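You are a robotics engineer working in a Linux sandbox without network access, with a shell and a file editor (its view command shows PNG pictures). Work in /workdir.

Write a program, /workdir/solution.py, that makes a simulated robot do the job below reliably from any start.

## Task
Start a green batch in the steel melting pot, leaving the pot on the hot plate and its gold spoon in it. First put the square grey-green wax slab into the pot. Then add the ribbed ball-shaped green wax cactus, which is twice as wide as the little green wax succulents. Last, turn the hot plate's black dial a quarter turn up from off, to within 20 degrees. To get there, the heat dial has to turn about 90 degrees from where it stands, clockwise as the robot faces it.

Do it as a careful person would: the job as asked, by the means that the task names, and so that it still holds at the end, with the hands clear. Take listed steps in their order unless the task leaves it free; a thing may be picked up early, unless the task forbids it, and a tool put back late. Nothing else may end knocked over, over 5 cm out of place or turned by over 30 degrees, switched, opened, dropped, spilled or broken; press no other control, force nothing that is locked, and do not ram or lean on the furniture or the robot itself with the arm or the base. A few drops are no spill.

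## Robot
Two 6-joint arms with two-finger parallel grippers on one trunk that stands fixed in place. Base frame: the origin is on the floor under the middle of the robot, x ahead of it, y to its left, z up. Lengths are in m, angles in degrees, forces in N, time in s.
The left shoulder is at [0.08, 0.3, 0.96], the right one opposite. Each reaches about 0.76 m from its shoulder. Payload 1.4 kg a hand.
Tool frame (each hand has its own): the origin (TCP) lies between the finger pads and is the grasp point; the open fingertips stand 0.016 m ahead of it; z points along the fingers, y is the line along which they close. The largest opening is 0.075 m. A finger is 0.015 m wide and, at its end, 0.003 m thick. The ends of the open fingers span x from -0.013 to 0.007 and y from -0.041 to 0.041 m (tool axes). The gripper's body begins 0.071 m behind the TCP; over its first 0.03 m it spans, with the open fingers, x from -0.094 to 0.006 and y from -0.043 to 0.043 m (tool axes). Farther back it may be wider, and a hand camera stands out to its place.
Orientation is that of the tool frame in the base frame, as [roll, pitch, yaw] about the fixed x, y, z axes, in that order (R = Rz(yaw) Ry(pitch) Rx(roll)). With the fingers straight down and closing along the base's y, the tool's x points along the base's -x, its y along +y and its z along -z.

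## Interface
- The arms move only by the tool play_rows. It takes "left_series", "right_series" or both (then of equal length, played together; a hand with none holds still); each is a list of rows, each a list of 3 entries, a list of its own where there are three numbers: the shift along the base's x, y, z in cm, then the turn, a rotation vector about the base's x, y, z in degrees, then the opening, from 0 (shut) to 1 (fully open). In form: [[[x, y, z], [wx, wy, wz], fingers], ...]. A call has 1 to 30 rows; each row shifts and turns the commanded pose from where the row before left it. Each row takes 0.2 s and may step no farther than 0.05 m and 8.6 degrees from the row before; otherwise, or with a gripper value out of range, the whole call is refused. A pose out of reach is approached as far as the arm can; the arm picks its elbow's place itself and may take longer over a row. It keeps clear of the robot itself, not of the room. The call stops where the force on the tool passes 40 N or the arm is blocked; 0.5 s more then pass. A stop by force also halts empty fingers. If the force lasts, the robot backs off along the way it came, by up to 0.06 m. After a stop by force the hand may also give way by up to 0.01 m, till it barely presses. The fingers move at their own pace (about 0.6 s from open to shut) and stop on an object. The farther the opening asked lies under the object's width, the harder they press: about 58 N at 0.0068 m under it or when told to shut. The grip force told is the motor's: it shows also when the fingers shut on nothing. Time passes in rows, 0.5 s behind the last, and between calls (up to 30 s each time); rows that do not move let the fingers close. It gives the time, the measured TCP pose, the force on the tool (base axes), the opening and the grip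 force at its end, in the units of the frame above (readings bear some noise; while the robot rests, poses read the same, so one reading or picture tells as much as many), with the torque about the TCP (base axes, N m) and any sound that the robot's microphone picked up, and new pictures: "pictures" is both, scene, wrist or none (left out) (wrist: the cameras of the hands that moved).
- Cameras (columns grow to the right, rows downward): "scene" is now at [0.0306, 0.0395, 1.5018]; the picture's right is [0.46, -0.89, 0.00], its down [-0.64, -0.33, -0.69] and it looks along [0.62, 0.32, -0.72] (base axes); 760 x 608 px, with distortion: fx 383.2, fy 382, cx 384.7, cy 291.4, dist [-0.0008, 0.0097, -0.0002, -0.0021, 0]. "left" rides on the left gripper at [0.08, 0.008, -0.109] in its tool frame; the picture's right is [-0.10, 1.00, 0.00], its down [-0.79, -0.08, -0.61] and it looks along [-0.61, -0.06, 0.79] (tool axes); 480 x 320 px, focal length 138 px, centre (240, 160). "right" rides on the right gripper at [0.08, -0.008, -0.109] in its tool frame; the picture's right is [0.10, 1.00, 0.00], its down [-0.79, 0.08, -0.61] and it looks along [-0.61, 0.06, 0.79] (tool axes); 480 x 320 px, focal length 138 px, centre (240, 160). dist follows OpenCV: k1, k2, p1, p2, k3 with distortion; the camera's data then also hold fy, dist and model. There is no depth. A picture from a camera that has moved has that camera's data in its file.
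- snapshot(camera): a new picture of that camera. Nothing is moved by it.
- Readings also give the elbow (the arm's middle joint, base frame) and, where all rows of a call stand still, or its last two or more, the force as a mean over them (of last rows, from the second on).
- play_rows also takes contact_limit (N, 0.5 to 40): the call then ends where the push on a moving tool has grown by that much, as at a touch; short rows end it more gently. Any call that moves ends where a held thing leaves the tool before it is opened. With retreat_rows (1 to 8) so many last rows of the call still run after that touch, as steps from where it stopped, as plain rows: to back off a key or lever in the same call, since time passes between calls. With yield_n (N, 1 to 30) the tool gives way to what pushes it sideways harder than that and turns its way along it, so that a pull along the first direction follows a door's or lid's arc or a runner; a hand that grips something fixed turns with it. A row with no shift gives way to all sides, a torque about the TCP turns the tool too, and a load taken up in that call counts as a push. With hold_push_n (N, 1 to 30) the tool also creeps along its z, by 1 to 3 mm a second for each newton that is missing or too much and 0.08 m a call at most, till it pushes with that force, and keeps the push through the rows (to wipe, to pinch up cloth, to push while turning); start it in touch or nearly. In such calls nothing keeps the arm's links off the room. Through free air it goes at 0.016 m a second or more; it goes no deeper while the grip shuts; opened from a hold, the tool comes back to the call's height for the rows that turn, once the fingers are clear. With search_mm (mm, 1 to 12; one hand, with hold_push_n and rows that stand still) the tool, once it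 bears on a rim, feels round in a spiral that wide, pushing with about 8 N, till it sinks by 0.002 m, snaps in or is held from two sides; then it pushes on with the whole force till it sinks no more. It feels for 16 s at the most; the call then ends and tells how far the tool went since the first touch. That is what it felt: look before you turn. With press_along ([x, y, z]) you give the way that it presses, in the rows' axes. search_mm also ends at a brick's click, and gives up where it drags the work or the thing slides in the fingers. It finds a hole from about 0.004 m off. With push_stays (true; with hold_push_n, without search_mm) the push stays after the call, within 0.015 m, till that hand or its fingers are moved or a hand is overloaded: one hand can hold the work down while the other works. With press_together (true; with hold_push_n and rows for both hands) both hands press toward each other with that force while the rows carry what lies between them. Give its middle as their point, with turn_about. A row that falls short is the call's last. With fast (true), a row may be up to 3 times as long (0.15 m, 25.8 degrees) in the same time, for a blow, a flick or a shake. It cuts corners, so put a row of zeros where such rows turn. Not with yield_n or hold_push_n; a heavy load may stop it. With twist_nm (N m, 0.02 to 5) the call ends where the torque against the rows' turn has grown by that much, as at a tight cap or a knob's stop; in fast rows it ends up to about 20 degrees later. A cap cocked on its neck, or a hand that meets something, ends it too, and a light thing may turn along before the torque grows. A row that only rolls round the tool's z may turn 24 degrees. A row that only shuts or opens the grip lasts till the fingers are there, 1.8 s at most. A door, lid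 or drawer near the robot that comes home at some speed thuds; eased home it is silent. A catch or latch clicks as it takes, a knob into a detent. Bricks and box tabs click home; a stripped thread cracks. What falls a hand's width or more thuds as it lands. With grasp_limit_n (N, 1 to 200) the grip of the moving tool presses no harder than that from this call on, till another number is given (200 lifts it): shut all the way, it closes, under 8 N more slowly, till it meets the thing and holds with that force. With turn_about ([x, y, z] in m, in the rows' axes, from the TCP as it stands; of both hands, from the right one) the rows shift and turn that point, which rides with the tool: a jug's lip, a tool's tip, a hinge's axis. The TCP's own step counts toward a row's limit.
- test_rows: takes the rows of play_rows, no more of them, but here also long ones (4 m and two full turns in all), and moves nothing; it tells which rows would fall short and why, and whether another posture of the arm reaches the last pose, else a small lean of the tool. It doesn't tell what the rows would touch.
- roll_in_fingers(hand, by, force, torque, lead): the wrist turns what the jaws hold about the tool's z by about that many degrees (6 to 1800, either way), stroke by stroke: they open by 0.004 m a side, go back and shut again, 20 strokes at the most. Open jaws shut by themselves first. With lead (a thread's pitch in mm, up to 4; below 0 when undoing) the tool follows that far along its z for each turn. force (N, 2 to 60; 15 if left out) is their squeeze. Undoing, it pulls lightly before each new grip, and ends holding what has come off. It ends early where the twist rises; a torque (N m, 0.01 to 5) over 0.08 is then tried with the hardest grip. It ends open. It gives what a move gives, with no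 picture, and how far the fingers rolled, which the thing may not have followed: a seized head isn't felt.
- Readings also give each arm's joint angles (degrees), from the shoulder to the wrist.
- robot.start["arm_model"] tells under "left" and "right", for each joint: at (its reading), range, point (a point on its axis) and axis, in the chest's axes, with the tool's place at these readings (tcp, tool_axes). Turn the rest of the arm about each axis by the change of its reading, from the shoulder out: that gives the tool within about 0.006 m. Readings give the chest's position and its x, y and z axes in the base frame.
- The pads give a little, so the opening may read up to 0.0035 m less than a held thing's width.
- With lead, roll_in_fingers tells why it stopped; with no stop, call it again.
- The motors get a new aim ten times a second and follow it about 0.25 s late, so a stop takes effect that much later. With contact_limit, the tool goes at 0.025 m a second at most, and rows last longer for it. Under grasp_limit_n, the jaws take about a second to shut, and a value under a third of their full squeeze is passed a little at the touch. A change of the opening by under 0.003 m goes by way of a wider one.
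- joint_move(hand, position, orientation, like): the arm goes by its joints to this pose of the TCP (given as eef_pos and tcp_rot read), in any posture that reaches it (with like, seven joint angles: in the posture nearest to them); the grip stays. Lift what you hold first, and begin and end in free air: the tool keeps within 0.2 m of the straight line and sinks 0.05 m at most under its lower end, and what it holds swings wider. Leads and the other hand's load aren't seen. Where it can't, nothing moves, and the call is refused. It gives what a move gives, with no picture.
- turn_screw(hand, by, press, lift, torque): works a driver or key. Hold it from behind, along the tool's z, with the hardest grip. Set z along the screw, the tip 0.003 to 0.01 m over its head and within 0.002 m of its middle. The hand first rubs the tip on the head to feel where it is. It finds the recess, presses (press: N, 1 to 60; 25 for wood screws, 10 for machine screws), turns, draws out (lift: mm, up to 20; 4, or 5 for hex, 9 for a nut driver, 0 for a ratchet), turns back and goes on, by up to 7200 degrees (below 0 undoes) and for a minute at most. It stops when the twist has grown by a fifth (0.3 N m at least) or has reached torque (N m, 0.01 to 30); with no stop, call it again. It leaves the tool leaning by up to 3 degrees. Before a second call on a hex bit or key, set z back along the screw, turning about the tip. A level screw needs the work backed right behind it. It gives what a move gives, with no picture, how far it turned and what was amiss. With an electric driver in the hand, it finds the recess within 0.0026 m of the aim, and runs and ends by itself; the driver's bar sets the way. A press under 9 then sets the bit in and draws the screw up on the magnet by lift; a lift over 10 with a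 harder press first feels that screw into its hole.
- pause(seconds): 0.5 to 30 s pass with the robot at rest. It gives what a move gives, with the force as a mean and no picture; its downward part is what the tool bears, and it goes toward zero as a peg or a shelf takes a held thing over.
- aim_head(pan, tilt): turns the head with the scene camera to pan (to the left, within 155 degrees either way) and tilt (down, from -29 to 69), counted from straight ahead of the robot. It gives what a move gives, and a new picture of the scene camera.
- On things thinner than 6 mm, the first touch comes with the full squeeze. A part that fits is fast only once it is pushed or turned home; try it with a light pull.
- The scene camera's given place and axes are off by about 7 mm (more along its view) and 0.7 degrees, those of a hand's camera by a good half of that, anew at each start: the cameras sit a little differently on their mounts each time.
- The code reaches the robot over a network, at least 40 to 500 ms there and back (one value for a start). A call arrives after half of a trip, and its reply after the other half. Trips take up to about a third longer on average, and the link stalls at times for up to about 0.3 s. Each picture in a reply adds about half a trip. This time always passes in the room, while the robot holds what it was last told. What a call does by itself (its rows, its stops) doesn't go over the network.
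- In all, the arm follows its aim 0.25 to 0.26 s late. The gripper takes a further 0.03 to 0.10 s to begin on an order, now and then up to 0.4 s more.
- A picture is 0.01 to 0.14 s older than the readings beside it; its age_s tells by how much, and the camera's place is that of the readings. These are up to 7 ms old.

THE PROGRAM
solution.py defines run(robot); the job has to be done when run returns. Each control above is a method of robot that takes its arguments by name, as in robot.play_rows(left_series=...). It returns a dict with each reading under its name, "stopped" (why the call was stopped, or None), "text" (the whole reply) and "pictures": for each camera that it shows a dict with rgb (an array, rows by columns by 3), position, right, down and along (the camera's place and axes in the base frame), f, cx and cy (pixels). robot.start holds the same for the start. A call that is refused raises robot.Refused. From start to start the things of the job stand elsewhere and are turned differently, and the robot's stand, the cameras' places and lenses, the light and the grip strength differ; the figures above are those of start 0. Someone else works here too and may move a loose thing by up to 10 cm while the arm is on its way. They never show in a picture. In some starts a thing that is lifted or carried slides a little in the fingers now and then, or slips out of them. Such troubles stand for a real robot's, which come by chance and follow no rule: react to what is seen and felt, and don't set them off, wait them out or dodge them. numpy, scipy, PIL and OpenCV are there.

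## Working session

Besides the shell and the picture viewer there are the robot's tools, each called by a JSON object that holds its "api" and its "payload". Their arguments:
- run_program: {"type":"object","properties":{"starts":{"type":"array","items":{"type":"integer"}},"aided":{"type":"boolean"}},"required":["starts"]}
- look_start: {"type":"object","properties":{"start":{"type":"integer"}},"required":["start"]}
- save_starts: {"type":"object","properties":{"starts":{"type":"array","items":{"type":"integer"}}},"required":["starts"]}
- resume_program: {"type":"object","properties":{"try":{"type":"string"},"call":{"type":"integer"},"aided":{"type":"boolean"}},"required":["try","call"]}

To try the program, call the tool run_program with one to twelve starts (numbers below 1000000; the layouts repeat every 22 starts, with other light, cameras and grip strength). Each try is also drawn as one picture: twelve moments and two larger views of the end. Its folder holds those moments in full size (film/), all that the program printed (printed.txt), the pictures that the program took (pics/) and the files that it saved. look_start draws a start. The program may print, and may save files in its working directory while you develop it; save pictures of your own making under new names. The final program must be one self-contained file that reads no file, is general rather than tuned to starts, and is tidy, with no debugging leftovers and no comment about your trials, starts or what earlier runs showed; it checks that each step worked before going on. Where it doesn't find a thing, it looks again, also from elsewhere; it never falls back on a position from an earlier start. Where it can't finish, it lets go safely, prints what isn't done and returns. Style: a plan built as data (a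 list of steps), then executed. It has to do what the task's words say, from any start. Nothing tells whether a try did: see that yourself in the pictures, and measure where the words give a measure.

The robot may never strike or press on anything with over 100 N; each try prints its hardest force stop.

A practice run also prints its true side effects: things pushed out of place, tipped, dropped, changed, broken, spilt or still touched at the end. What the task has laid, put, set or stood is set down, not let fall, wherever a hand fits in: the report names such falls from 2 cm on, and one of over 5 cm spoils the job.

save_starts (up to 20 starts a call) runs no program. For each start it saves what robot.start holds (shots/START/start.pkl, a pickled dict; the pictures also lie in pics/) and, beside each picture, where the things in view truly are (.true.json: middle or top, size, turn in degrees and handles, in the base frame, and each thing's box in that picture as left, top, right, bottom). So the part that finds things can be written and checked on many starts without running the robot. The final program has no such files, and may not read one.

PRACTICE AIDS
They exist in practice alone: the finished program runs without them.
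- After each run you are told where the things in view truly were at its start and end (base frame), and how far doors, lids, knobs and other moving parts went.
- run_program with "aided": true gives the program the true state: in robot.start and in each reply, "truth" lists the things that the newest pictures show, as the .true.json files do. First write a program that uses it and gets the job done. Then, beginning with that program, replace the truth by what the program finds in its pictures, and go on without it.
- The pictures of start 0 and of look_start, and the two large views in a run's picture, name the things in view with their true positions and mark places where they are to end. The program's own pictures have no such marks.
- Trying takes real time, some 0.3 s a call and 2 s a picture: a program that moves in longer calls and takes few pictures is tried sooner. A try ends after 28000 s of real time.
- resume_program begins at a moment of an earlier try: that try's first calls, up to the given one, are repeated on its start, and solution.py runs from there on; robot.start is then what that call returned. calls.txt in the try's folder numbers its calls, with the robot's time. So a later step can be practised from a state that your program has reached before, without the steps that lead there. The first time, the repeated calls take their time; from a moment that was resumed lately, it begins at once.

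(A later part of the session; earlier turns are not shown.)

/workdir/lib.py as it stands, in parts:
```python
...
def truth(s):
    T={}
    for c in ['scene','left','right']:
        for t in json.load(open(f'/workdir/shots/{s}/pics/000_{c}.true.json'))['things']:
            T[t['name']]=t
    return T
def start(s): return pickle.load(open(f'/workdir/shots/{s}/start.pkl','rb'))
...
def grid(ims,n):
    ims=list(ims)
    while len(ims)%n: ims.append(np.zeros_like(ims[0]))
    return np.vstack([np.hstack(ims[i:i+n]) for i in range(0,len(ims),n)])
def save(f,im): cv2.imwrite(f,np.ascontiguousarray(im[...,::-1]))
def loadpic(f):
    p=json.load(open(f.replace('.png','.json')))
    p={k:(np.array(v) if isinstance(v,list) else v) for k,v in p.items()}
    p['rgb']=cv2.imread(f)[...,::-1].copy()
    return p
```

View /tmp/a.png

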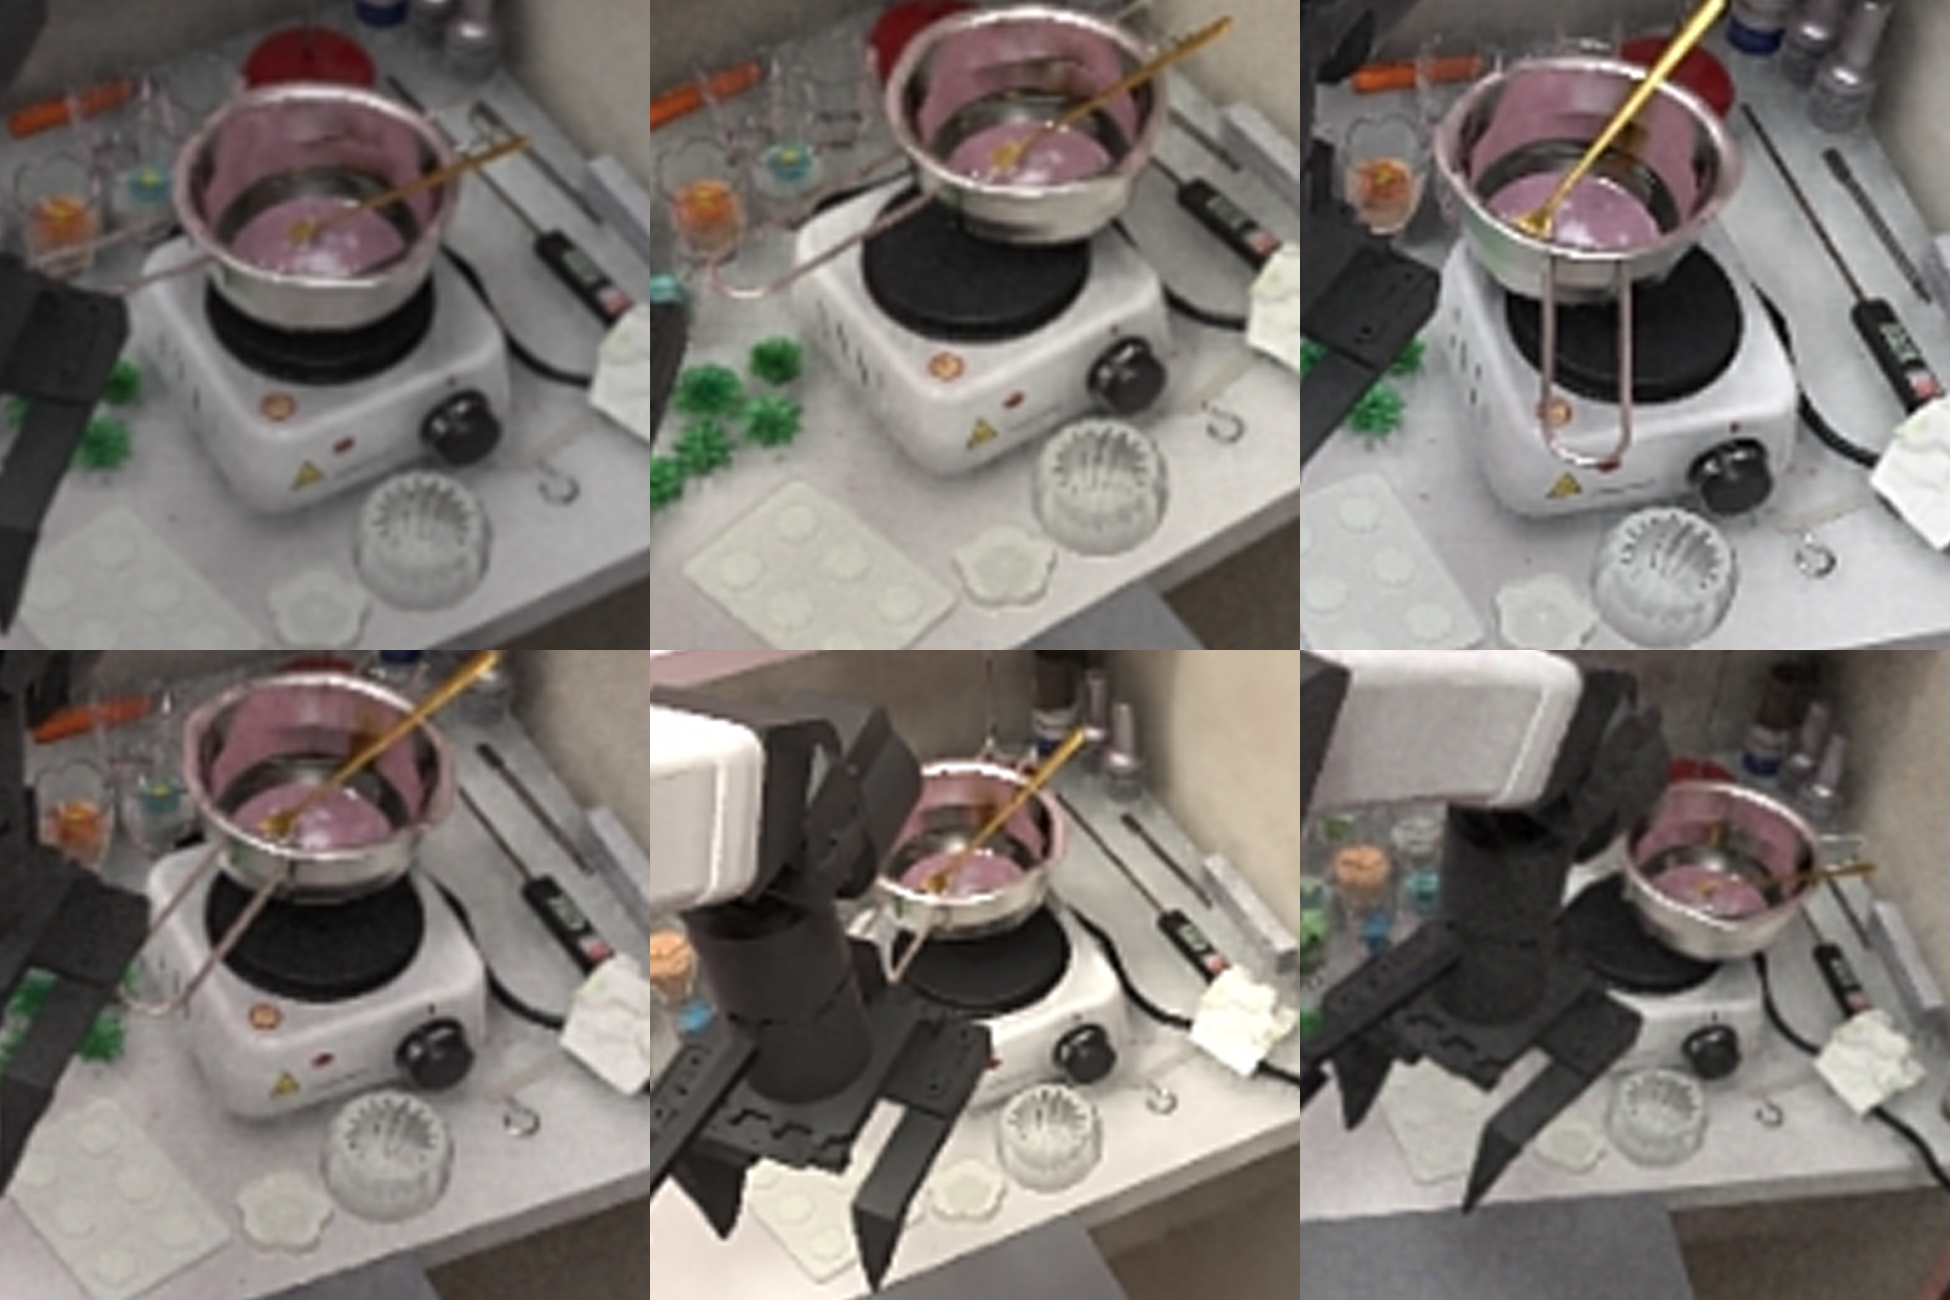

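```bash
cd /workdir; python3 - <<'E'
from lib import *
ims=[]
for s in [0,1,3,4,11,14,16,17,19]:
    p=start(s)['pictures']['left']
    ims.append(cv2.resize(p['rgb'],None,fx=1.4,fy=1.4,interpolation=cv2.INTER_CUBIC))
save('/tmp/a.png',grid(ims,3))
R=np.array([[.7071,.7071,0],[-.7071,.7071,0],[0,0,1]])
A={}
for s in range(24):
    T=truth(s);o=np.array(T['heat dial']['pivot']);o[2]=0
    for n,t in T.items():
        A.setdefault(n,[]).append((s,(R@(np.array(t['centre'])-o)).round(3).tolist(),t.get('size'),t.get('yaw')))
for n,l in A.items():
    print(n,l[0][2]); seen=[]
    for s,c,sz,y in l:
        if not any(np.linalg.norm(np.array(c)-q)<.004 for q in seen): seen.append(np.array(c)); print('    ',s,c,y)
E
```

```text
grey-green wax slab [0.056, 0.056, 0.019]
     0 [-0.168, 0.134, 0.759] -45.0
     4 [-0.26, 0.119, 0.759] -136.0
     14 [-0.198, 0.139, 0.759] 60.0
     16 [-0.27, 0.141, 0.759] 147.0
     17 [-0.238, 0.145, 0.759] 169.0
     19 [-0.238, 0.212, 0.759] -50.0
steel melting pot [0.272, 0.127, 0.066]
     0 [0.076, 0.07, 0.849] -43.0
     4 [0.078, 0.033, 0.849] -36.0
     14 [0.068, 0.061, 0.849] 27.0
     16 [0.077, 0.052, 0.849] -5.0
     17 [0.077, 0.056, 0.849] -1.0
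green wax cactus [0.052, 0.052, 0.028]
     0 [0.091, 0.389, 0.764] -37.0
heat dial None
     0 [-0.008, -0.0, 0.778] None
pink heart mould [0.189, 0.11, 0.012]
     0 [-0.004, 0.392, 0.756] -42.0
seven-cup succulent mould [0.116, 0.106, 0.024]
     0 [-0.026, 0.571, 0.836] -35.0
rose-shaped wax succulent [0.03, 0.029, 0.017]
     0 [0.064, 0.266, 0.759] -45.0
tulip glass of lime hearts [0.044, 0.041, 0.054]
     0 [0.099, 0.294, 0.777] 6.0
tool case lid None
     0 [0.035, 0.559, 0.815] None
pointed wax succulent [0.03, 0.028, 0.016]
     0 [0.064, 0.235, 0.758] -45.0
flat daisy mould [0.075, 0.107, 0.01]
     0 [-0.014, 0.173, 0.755] -32.0
black plastic spacer [0.03, 0.008, 0.006]
     0 [0.11, 0.446, 0.753] -129.0
white tool case [0.112, 0.215, 0.056]
     0 [0.035, 0.559, 0.778] -45.0
tulip glass of sage hearts [0.044, 0.041, 0.054]
     0 [0.112, 0.246, 0.777] -11.0
plain white heart tealight [0.037, 0.039, 0.028]
     0 [0.138, 0.419, 0.764] -45.0
lime wax heart [0.016, 0.013, 0.01]
     1 [0.107, 0.303, 0.808] 72.0
     7 [0.093, 0.288, 0.803] 122.0
plump-leaved wax succulent [0.027, 0.026, 0.014]
     1 [0.078, 0.206, 0.757] -45.0
ochre wax heart [0.018, 0.015, 0.009]
     1 [0.078, 0.332, 0.754] 155.0
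bead-leaved wax succulent [0.028, 0.026, 0.014]
     1 [0.084, 0.177, 0.757] -45.0
sage wax heart [0.016, 0.013, 0.01]
     2 [0.102, 0.252, 0.803] 144.0
     4 [0.105, 0.239, 0.801] -144.0
orange daisy glass candle [0.052, 0.052, 0.043]
     2 [0.123, 0.339, 0.771] -45.0
white tissue None
     2 [-0.267, -0.174, 0.794] None
small flower mould [0.044, 0.046, 0.012]
     6 [-0.054, 0.1, 0.756] -20.0
gloves box [0.2, 0.11, 0.06]
     6 [-0.469, -0.333, 0.752] -34.0
dye chips box [0.085, 0.06, 0.018]
     17 [-0.467, -0.387, 0.791] -56.0
cactus mould [0.061, 0.061, 0.038]
     17 [-0.051, 0.045, 0.769] -45.0
```

View /tmp/a.png

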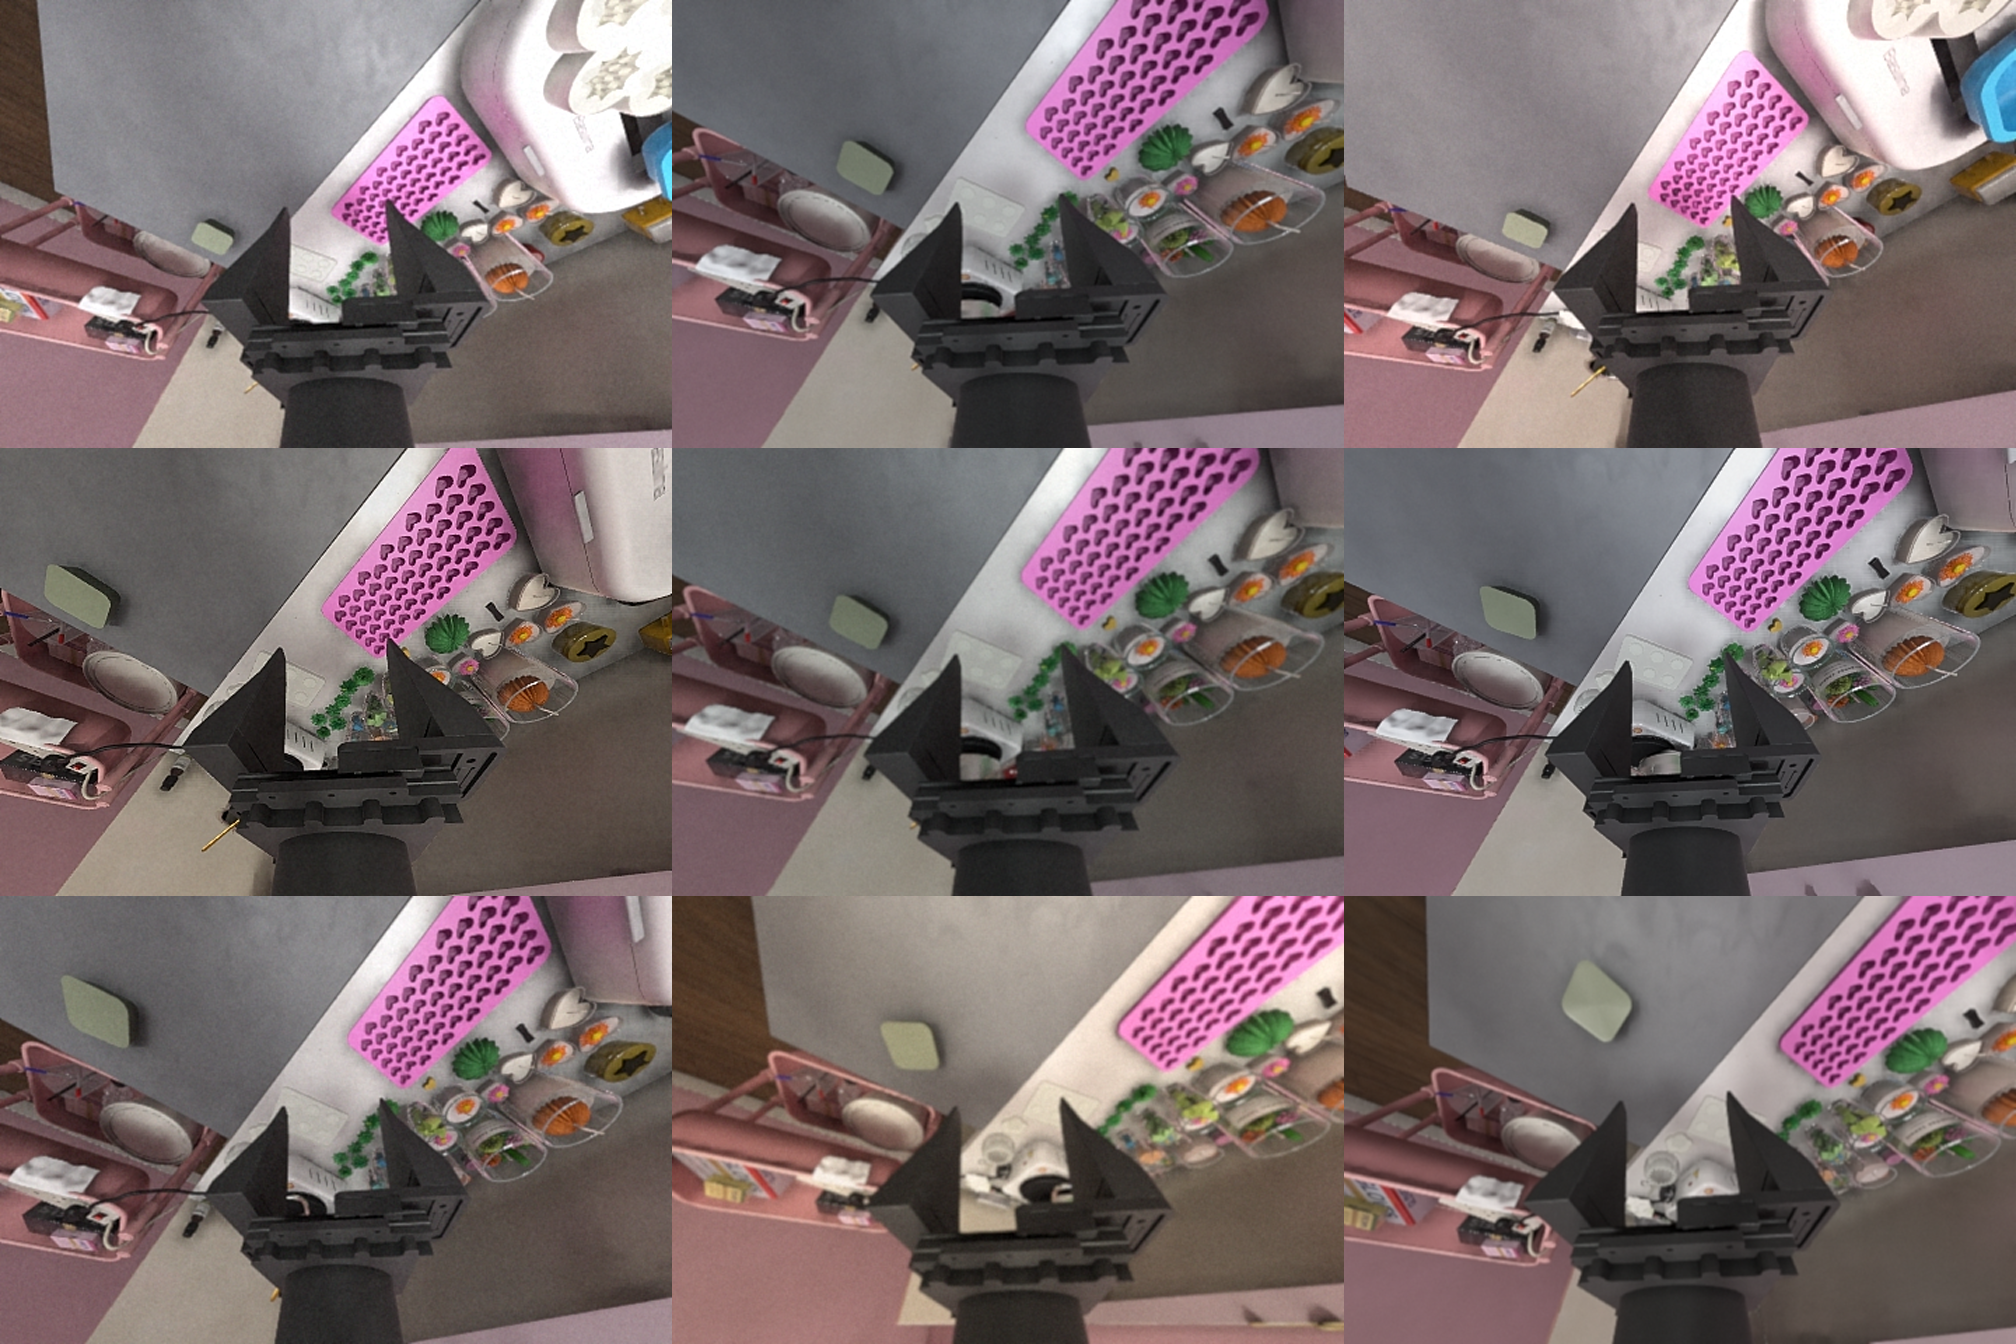

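```bash
cd /workdir; mkdir -p dev; cat > dev/kin.py <<'E'
import numpy as np, cv2, pickle, json
from scipy.spatial.transform import Rotation as Rot

def unit(v):
    v=np.asarray(v,float); return v/np.linalg.norm(v)
def rot(axis,deg): return Rot.from_rotvec(unit(axis)*np.radians(deg)).as_matrix()
def tool_axes(azim,tilt,roll=0):
    """tilt from straight down toward azimuth, then roll about tool z"""
    return rot([0,0,1],azim)@rot([0,1,0],-tilt)@np.diag([-1.,1,-1])@rot([0,0,1],roll)
class Arm:
    def __init__(s,start,side):
        m=start['arm_model'][side]; k=[0,1,3,4,5,6]
        s.at=np.array(m['at'])[k]; s.range=np.array(m['range'])[k]
        s.point=np.array(m['point'])[k]+np.array(start['chest position'])
        s.axis=np.array([unit(m['axis'][i]) for i in k])
        s.tcp=np.array(m['tcp'])+np.array(start['chest position'])
        s.R0=Rot.from_euler('xyz',start[side+'_tcp_rot'],degrees=True).as_matrix()
    def fk(s,q):
        R=np.eye(3);t=np.zeros(3);P=[];A=[]
        for i in range(6):
            P.append(R@s.point[i]+t);A.append(R@s.axis[i])
            Q=cv2.Rodrigues(s.axis[i]*np.radians(q[i]-s.at[i]))[0]
            t=R@(s.point[i]-Q@s.point[i])+t;R=R@Q
        return R@s.tcp+t,R@s.R0,np.array(P),np.array(A)
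    def ik(s,p,R,q=None,n=60):
        q=np.array(s.at if q is None else q,float)
        for _ in range(n):
            t,Q,P,A=s.fk(q)
            e=np.r_[p-t,0.2*cv2.Rodrigues(R@Q.T)[0].ravel()]
            if np.linalg.norm(e)<1e-4: break
            J=np.vstack([np.cross(A,t-P).T,0.2*A.T])
            d=np.degrees(np.linalg.solve(J.T@J+1e-4*np.eye(6),J.T@e))
            d*=min(1,20/np.abs(d).max())
            q=np.clip(q+d,s.range[:,0],s.range[:,1])
        return q,np.linalg.norm(e)
E
cat > dev/drv.py <<'E'
LOG=[]
class Hand:
    def __init__(s,robot,side):
        s.r=robot;s.side=side;s.take(robot.start);s.cp=s.p.copy();s.cR=s.R.copy();s.g=1.0
    def take(s,o):
        s.o=o;s.p=np.array(o[s.side+'_eef_pos']);s.R=Rot.from_euler('xyz',o[s.side+'_tcp_rot'],degrees=True).as_matrix()
        s.q=np.array(o[s.side+'_joint angles'])[[0,1,3,4,5,6]]
    def go(s,p,R=None,g=None,step=0.03,dstep=7,rest=2,**kw):
        p=np.array(p,float);R=s.cR if R is None else R;g=s.g if g is None else g
        d=p-s.cp;w=Rot.from_matrix(R@s.cR.T).as_rotvec(degrees=True)
        n=int(max(1,np.ceil(np.linalg.norm(d)/step),np.ceil(np.linalg.norm(w)/dstep)))
        rows=[[(d*100/n).tolist(),(w/n).tolist(),g]]*n+[[[0,0,0],[0,0,0],g]]*rest
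        pics=kw.pop('pictures','none')
        for i in range(0,len(rows),30):
            s.take(s.r.play_rows(**{s.side+'_series':rows[i:i+30]},pictures=pics if i+30>=len(rows) else 'none',**kw))
        s.cp=p;s.cR=R;s.g=g
        print(s.side,'cmd',p.round(4),'err mm',((s.p-p)*1000).round(1),'deg',Rot.from_matrix(s.R@R.T).as_rotvec(degrees=True).round(1),'q',s.q,'F',s.o[s.side+'_ft_force'],s.o['stopped'])
        LOG.append(s.o)
        return s.o
E
cat > dev/e1.py <<'E'
def run(robot):
    L=Hand(robot,'left');Rr=Hand(robot,'right')
    o=L.go(L.p+[0,0,0.12]); print(o['text'])
    L.go([0.25,0.55,1.05],tool_axes(50,0))
    LOG.append(robot.aim_head(pan=15,tilt=48)); print(LOG[-1]['text'])
    LOG.append(robot.aim_head(pan=15,tilt=25))
    LOG.append(robot.aim_head(pan=0,tilt=50))
    L.go([0.35,0.25,1.05],tool_axes(0,0))
    Rr.go([0.35,-0.2,1.05],tool_axes(60,45))
    L.go([0.38,0.12,1.05],tool_axes(0,0),pictures='both')
    LOG.append(robot.snapshot(camera='right'))
    L.go([0.38,0.12,1.05],tool_axes(0,0),g=0,rest=4,pictures='both')
    LOG.append(robot.snapshot(camera='right'))
    L.go([0.38,0.12,1.1],tool_axes(0,60,90),g=1,pictures='both')
    LOG.append(robot.snapshot(camera='right'))
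    L.go([0.42,0.12,1.15],tool_axes(-20,60,0),pictures='both')
    LOG.append(robot.snapshot(camera='right'))
    L.go([0.42,0.12,1.15],tool_axes(-20,60,-90),pictures='both')
    LOG.append(robot.snapshot(camera='right'))
    Rr.go([0.35,-0.3,1.0],tool_axes(0,0))
    L.go([0.5,0.15,1.0],tool_axes(0,20),pictures='wrist')
    L.go([0.68,0.2,1.0],tool_axes(-9,50),pictures='both')
    L.go([0.63,0.08,0.93],tool_axes(0,45),pictures='wrist')
    L.go([0.65,0.06,0.85],tool_axes(10,45),pictures='both')
    L.go([0.63,0.08,0.95],tool_axes(0,45))
    L.go([0.5,0.43,0.95],tool_axes(15,20))
    L.go([0.5,0.43,0.87],tool_axes(15,15),pictures='both')
    pickle.dump(LOG,open('log.pkl','wb'))
E
cat dev/kin.py dev/drv.py dev/e1.py > solution.py
python3 - <<'E'
import sys; sys.path.insert(0,'dev')
from kin import *; from lib import *
a=Arm(start(0),'left')
for p,o in [([.25,.55,1.05],(50,0)),([.38,.12,1.05],(0,0)),([.38,.12,1.1],(0,60,90)),([.42,.12,1.15],(-20,60,0)),([.42,.12,1.15],(-20,60,-90)),([.5,.15,1],(0,20)),([.68,.2,1],(-9,50)),([.63,.08,.93],(0,45)),([.65,.06,.85],(10,45)),([.5,.43,.95],(15,20)),([.5,.43,.87],(15,15)),([.757,.185,.85],(-9,60))]:
    q,e=a.ik(np.array(p),tool_axes(*o));print(p,o,q.round(),round(e,4))
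a=Arm(start(0),'right');print(a.ik(np.array([.35,-.2,1.05]),tool_axes(60,45)))
E
```

```text
[0.25, 0.55, 1.05] (50, 0) [-52.  23.  60.  88.  90.  -2.] 0.0504
[0.38, 0.12, 1.05] (0, 0) [26. 43. 19. 88. 90. 26.] 0.1669
[0.38, 0.12, 1.1] (0, 60, 90) [ 52.  -9. 110.  32. 133. -57.] 0.0001
[0.42, 0.12, 1.15] (-20, 60, 0) [29. -8. 92. 37. 98.  5.] 0.0
[0.42, 0.12, 1.15] (-20, 60, -90) [ 21. -16. 107.  29.  90.  90.] 0.0
[0.5, 0.15, 1] (0, 20) [20. 39. 47. 75. 97. 18.] 0.0
[0.68, 0.2, 1] (-9, 50) [ 9. 52. 36. 42. 90.  0.] 0.0001
[0.63, 0.08, 0.93] (0, 45) [ 25.  53.  48.  37. 107.  18.] 0.0001
[0.65, 0.06, 0.85] (10, 45) [ 27.  69.  33.  38. 115.  28.] 0.0
[0.5, 0.43, 0.95] (15, 20) [-16.  34.  68.  59.  90.  -1.] 0.0001
[0.5, 0.43, 0.87] (15, 15) [-16.  40.  74.  50.  90.  -1.] 0.0
[0.757, 0.185, 0.85] (-9, 60) [ 9. 72. 40.  8. 90.  0.] 0.0
(array([  5.75167912, -12.65896097, 106.12409259,  56.17046249,
        54.99796645, -44.41589033]), np.float64(5.955853642665931e-05))
```

```bash
cd /workdir; cat > dev/e1.py <<'E'
def run(robot):
    L=Hand(robot,'left');Rr=Hand(robot,'right')
    o=L.go(L.p+[0,0,0.1],tool_axes(0,15)); print(o['text'])
    L.go([0.22,0.55,1.05],tool_axes(55,30))
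    LOG.append(robot.aim_head(pan=15,tilt=48)); print(LOG[-1]['text'])
    LOG.append(robot.aim_head(pan=15,tilt=25))
    LOG.append(robot.aim_head(pan=0,tilt=50))
    L.go([0.38,0.25,0.97],tool_axes(0,10))
    Rr.go([0.35,-0.22,1.05],tool_axes(60,45))
    L.go([0.38,0.12,0.95],tool_axes(0,0),pictures='both')
    LOG.append(robot.snapshot(camera='right'))
    L.go([0.38,0.12,0.95],tool_axes(0,0),g=0,rest=4,pictures='both')
    LOG.append(robot.snapshot(camera='right'))
    L.go([0.42,0.12,1.15],tool_axes(-20,60,0),g=1,pictures='both')
    LOG.append(robot.snapshot(camera='right'))
    L.go([0.42,0.12,1.15],tool_axes(-20,60,-90),pictures='both')
    LOG.append(robot.snapshot(camera='right'))
    L.go([0.42,0.12,1.15],tool_axes(-20,60,0))
    L.go([0.42,0.12,1.15],tool_axes(-20,60,90),pictures='both')
    LOG.append(robot.snapshot(camera='right'))
    Rr.go([0.35,-0.3,1.0],tool_axes(0,20))
    L.go([0.5,0.15,1.0],tool_axes(0,20),pictures='wrist')
    L.go([0.68,0.2,1.0],tool_axes(-9,50),pictures='both')
    L.go([0.63,0.08,0.95],tool_axes(0,45),pictures='wrist')
    L.go([0.65,0.05,0.86],tool_axes(10,45),pictures='both')
    L.go([0.60,0.08,0.97],tool_axes(0,45))
    L.go([0.48,0.41,0.95],tool_axes(15,20))
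    L.go([0.48,0.41,0.88],tool_axes(15,15),pictures='both')
    pickle.dump(LOG,open('log.pkl','wb'))
E
cat dev/kin.py dev/drv.py dev/e1.py > solution.py
```

```text
(no output)
```

{"api": "run_program", "payload": {"starts": [0], "aided": true}}

```text
start 0: the program ran to its end; ended at 62 s after 26 calls; force stops 0; side effects: none; picture: runs/003_start0/film.png
truly, at the start (base frame, m): grey-green wax slab middle [0.509, 0.085, 0.759], turned -45.0 degrees; steel melting pot middle [0.726, 0.212, 0.849], turned -43.0 degrees; green wax cactus middle [0.511, 0.448, 0.764], turned -37.0 degrees; heat dial middle [0.716, 0.103, 0.778], turned to 0.0 degrees (shut 0.0, open 252.0); pink heart mould middle [0.442, 0.384, 0.756], turned -42.0 degrees; seven-cup succulent mould middle [0.3, 0.494, 0.836], turned -35.0 degrees; rose-shaped wax succulent middle [0.579, 0.342, 0.759], turned -45.0 degrees; tulip glass of lime hearts middle [0.584, 0.387, 0.777], turned 6.0 degrees; tool case lid middle [0.352, 0.529, 0.815], turned to -0.0 degrees (shut 0.0, open 100.0); pointed wax succulent middle [0.601, 0.321, 0.758], turned -45.0 degrees; flat daisy mould middle [0.59, 0.221, 0.755], turned -32.0 degrees; black plastic spacer middle [0.484, 0.502, 0.753], turned -129.0 degrees; white tool case middle [0.352, 0.529, 0.778], turned -45.0 degrees; tulip glass of sage hearts middle [0.627, 0.362, 0.777], turned -11.0 degrees; plain white heart tealight middle [0.461, 0.527, 0.764], turned -45.0 degrees; plain white heart tealight middle [0.523, 0.503, 0.764], turned -45.0 degrees
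truly, at the end (base frame, m): grey-green wax slab middle [0.509, 0.085, 0.759], turned -45.0 degrees; steel melting pot middle [0.726, 0.212, 0.849], turned -43.0 degrees; green wax cactus middle [0.511, 0.448, 0.764], turned -37.0 degrees; heat dial middle [0.716, 0.103, 0.778], turned to 0.0 degrees (shut 0.0, open 252.0); lime wax heart middle [0.572, 0.384, 0.81], turned -156.0 degrees; lime wax heart middle [0.584, 0.4, 0.808], turned 72.0 degrees; pink heart mould middle [0.442, 0.384, 0.756], turned -42.0 degrees; lime wax heart middle [0.585, 0.379, 0.803], turned 122.0 degrees; ochre wax heart middle [0.543, 0.399, 0.754], turned 155.0 degrees; orange daisy glass candle middle [0.569, 0.436, 0.771], turned -45.0 degrees; tulip glass of lime hearts middle [0.584, 0.387, 0.777], turned 6.0 degrees; black plastic spacer middle [0.484, 0.502, 0.753], turned -129.0 degrees; plain white heart tealight middle [0.523, 0.503, 0.764], turned -45.0 degrees; pink daisy heart tealight middle [0.56, 0.485, 0.764], turned -45.0 degrees; sage wax heart middle [0.616, 0.359, 0.803], turned 144.0 degrees; plain white heart tealight middle [0.461, 0.527, 0.764], turned -45.0 degrees
truly, parts that move: heat dial turns from 0 (shut) to 252 (open) degrees: 0 at the start, 0 to 0 on the way, 0 at the end; tool case lid turns from 0 (shut) to 100 (open) degrees: -0 at the start, -0 to -0 on the way, -0 at the end; kitchen scale tare button slides from 0 (shut) to 2 (open) mm: -0 at the start, -0 to -0 on the way, -0 at the end
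: [-179.6, 0.3, -179.5]
right_ft_force: [-0.1, -0.2, 0.1]
right_torque: [0.01, 0.0, -0.03]
right_finger_gap: 0.075
right_gripper_force: 0.1
right_joint angles: [0.3, 26.6, 0.0, 93.2, 59.8, 90.3, -0.3]
right_elbow: [0.1979, -0.2991, 1.1961]
chest position: [0.0001, 0.0003, 0.9599]
chest axes: [[1.0, 0.0, 0.0], [0.0, 1.0, 0.0], [0.0, 0.0, 1.0]]
head pan, tilt: [15.0, 47.9]
left cmd [0.38 0.25 0.97] err mm [-1.3  0.9  0. ] deg [ 0.2 -0.1  0.3] q [ 8.5 11.2 93.6 65.2 91.7  8.6] F [0.2, 0.9, 0.2] None
right cmd [ 0.35 -0.22  1.05] err mm [-0.3  0.2 -3.9] deg [-0.4  0.7 -0.2] q [  1.5 -11.9 105.7  59.2  53.4 -49.1] F [-0.5, 0.6, -2.0] None
left cmd [0.38 0.12 0.95] err mm [-0.7  0.5  1. ] deg [-0.  -0.2 -0.2] q [26.4 30.  73.1 76.7 90.1 26.1] F [-5.1, 2.9, -1.9] None
left cmd [0.38 0.12 0.95] err mm [-0.8  0.6 -0.3] deg [ 0.1 -0.  -0.2] q [26.4 30.3 73.  76.8 90.1 26.1] F [-5.1, 3.1, -1.3] None
left cmd [0.42 0.12 1.15] err mm [ 0.6  0.  -1.7] deg [0.2 0.4 0.2] q [29.4 -8.1 91.6 37.2 98.3  4.9] F [3.7, -3.0, 4.6] None
left cmd [0.42 0.12 1.15] err mm [ 0.6 -1.1 -1.3] deg [ 0.5  0.  -0.4] q [ 20.6 -15.9 106.8  29.3  90.4  89.6] F [2.6, -1.8, 2.2] None
left cmd [0.42 0.12 1.15] err mm [-0.9  0.7 -1.7] deg [-0.3  0.1 -0.1] q [29.2 -8.8 92.6 36.6 97.8  4.9] F [-1.9, 0.7, -2.8] None
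left cmd [0.42 0.12 1.15] err mm [ 0.3 -1.1 -2.2] deg [-0.1  0.6  0.2] q [ 39.4 -12.3 103.7  30.6 106.6 -79.5] F [1.6, -0.9, 3.2] None
right cmd [ 0.35 -0.3   1.  ] err mm [-1.6  1.7 -0.7] deg [ 0.2 -0.2  0.4] q [  0.2  -5.4 105.3  59.9  89.8   0. ] F [-2.8, 0.0, -1.9] None
left cmd [0.5  0.15 1.  ] err mm [-1.5 -0.1  2. ] deg [ 0.2 -0.5 -0.2] q [19.6 37.9 48.7 74.1 96.8 18.2] F [-7.2, 1.6, -3.3] None
left cmd [0.68 0.2  1.  ] err mm [-2.7 -0.4  3.4] deg [ 0.1 -0.   0.2] q [ 9.3 51.4 37.  41.6 90.5  0.3] F [-9.3, 0.9, -2.1] None
left cmd [0.63 0.08 0.95] err mm [-0.6 -0.8  8.2] deg [-0.6 -0.7 -0.3] q [ 24.4  52.   43.3  41.5 106.6  17.8] F [-5.2, 2.4, -1.0] None
left cmd [0.65 0.05 0.86] err mm [1.3 0.9 3. ] deg [-0.3 -0.3 -0.4] q [ 27.5  74.1  21.2  45.8 115.1  28.2] F [-8.7, 5.5, 0.4] None
left cmd [0.6  0.08 0.97] err mm [ 1.1 -1.9 -7.9] deg [0.4 0.6 0.4] q [ 26.1  45.4  53.3  40.1 108.4  19.4] F [6.6, -3.6, 0.9] None
left cmd [0.48 0.41 0.95] err mm [-0.8  0.9  1.3] deg [ 0.5 -0.4  0.1] q [-14.7  26.7  78.1  54.8  90.5   0.3] F [-4.5, -1.4, -1.1] None
left cmd [0.48 0.41 0.88] err mm [-0.1  0.5  3.5] deg [ 0.3 -0.5  0.1] q [-14.6  33.5  82.6  48.4  90.3   0.3] F [-2.6, 0.6, 1.4] None
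```

```bash
cd /workdir; ls runs/003_start0 runs/003_start0/pics runs/003_start0/film; cat runs/003_start0/calls.txt | cut -c1-150 | head -30; head -30 runs/003_start0/printed.txt
```

```text
runs/003_start0:
calls.txt
film
film.png
log.pkl
pics
printed.txt
solution.py

runs/003_start0/film:
00_0s.png
01_5s.png
02_8s.png
03_10s.png
04_19s.png
05_22s.png
06_30s.png
07_39s.png
08_50s.png
09_54s.png
10_62s.png
11_62s.png

runs/003_start0/pics:
000_left.json
000_left.png
000_right.json
000_right.png
000_scene.json
000_scene.png
004_scene.json
004_scene.png
005_scene.json
005_scene.png
006_scene.json
006_scene.png
010_left.json
010_left.png
010_scene.json
010_scene.png
011_right.json
011_right.png
012_left.json
012_left.png
012_scene.json
012_scene.png
013_right.json
013_right.png
014_left.json
014_left.png
014_scene.json
014_scene.png
015_right.json
015_right.png
016_left.json
016_left.png
016_scene.json
016_scene.png
017_right.json
017_right.png
019_left.json
019_left.png
019_scene.json
019_scene.png
020_right.json
020_right.png
022_left.json
022_left.png
024_left.json
024_left.png
024_scene.json
024_scene.png
025_left.json
025_left.png
026_left.json
026_left.png
026_scene.json
026_scene.png
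030_left.json
030_left.png
030_scene.json
030_scene.png
1 1.9 s play_rows
2 5.3 s play_rows
3 6.7 s aim_head
4 8.4 s aim_head
5 10.1 s aim_head
6 13.8 s play_rows
7 17.2 s play_rows
8 19.4 s play_rows
9 19.9 s snapshot
10 22.3 s play_rows
11 22.8 s snapshot
12 25.9 s play_rows
13 26.5 s snapshot
14 30.4 s play_rows
15 30.9 s snapshot
16 34.8 s play_rows
17 38.6 s play_rows
18 39.1 s snapshot
19 42.4 s play_rows
20 46.8 s play_rows
21 49.5 s play_rows
22 51.9 s play_rows
23 54.1 s play_rows
24 56.6 s play_rows
25 60.1 s play_rows
26 61.9 s play_rows
left cmd [0.3976 0.3021 0.9862] err mm [-1.2  0.2 -5. ] deg [0.1 0.8 0.1] q [-0.3 10.5 92.  63.3 90.  -0.2] F [0.6, -0.4, -0.9] None
time_s: 1.9
left_eef_pos: [0.3964, 0.3023, 0.9812]
left_tcp_rot: [179.9, 14.2, -179.9]
left_ft_force: [0.6, -0.4, -0.9]
left_mean force: [1.39, 0.02, -1.44]
left_torque: [0.02, 0.0, 0.01]
left_finger_gap: 0.075
left_gripper_force: 0.0
left_joint angles: [-0.3, 10.5, 0.0, 92.0, 63.3, 90.0, -0.2]
left_elbow: [0.1278, 0.2999, 1.22]
right_eef_pos: [0.398, -0.2996, 0.8854]
right_tcp_rot: [-179.6, 0.3, -179.5]
right_ft_force: [0.0, -0.4, 0.9]
right_mean force: [0.15, 0.39, -0.3]
right_torque: [0.02, 0.02, 0.0]
right_finger_gap: 0.075
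right_gripper_force: 0.1
right_joint angles: [0.3, 26.6, 0.0, 93.2, 59.8, 90.4, -0.3]
right_elbow: [0.1979, -0.2991, 1.1961]
left joints allow a turn about the tool's z of: [120.0, -120.0]
chest position: [0.0001, 0.0003, 0.9599]
chest axes: [[1.0, 0.0, 0.0], [0.0, 1.0, 0.0], [0.0, 0.0, 1.0]]
head pan, tilt: [27.2, 46.0]
left cmd [0.22 0.55 1.05] err mm [-1.6 -2.6 -1.8] deg [-0.3  0.3  0.2] q [-57.6 -11.3 101.3  60.4  89.   -2.1] F [-1.7, -3.0, -2.3] None
time_s: 6.7
left_eef_pos: [0.2184, 0.5475, 1.0483]
left_tcp_rot: [179.9, 29.6, -124.8]
left_ft_force: [-1.5, -2.5, -2.2]
left_torque: [-0.01, 0.06, 0.06]
```

View /workdir/runs/003_start0/film.png

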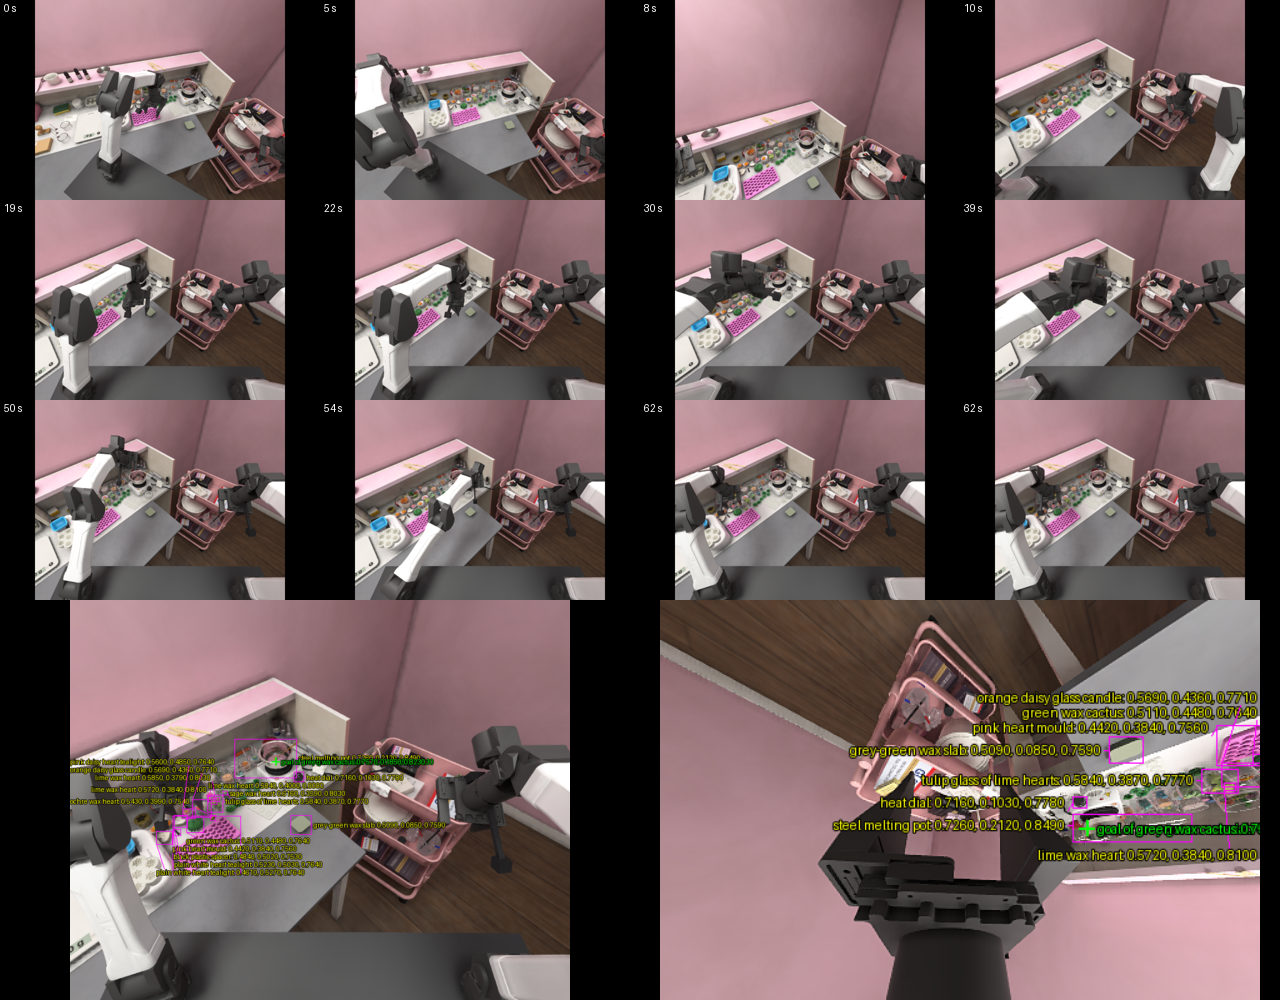

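```bash
cd /workdir; python3 - <<'E'
from lib import *
d='runs/003_start0/pics/'
f=lambda n:cv2.resize(loadpic(d+n+'.png')['rgb'],None,fx=2,fy=2,interpolation=cv2.INTER_CUBIC)[::-1,::-1]
save('/tmp/a.png',grid([f(n) for n in ['024_left','025_left','026_left','030_left']],2))
g=lambda im:(255*(im/255.)**.7).astype(np.uint8)
save('/tmp/b.png',grid([g(f(n)) for n in ['011_right','013_right','015_right','017_right']],2))
E
```

```text
(no output)
```

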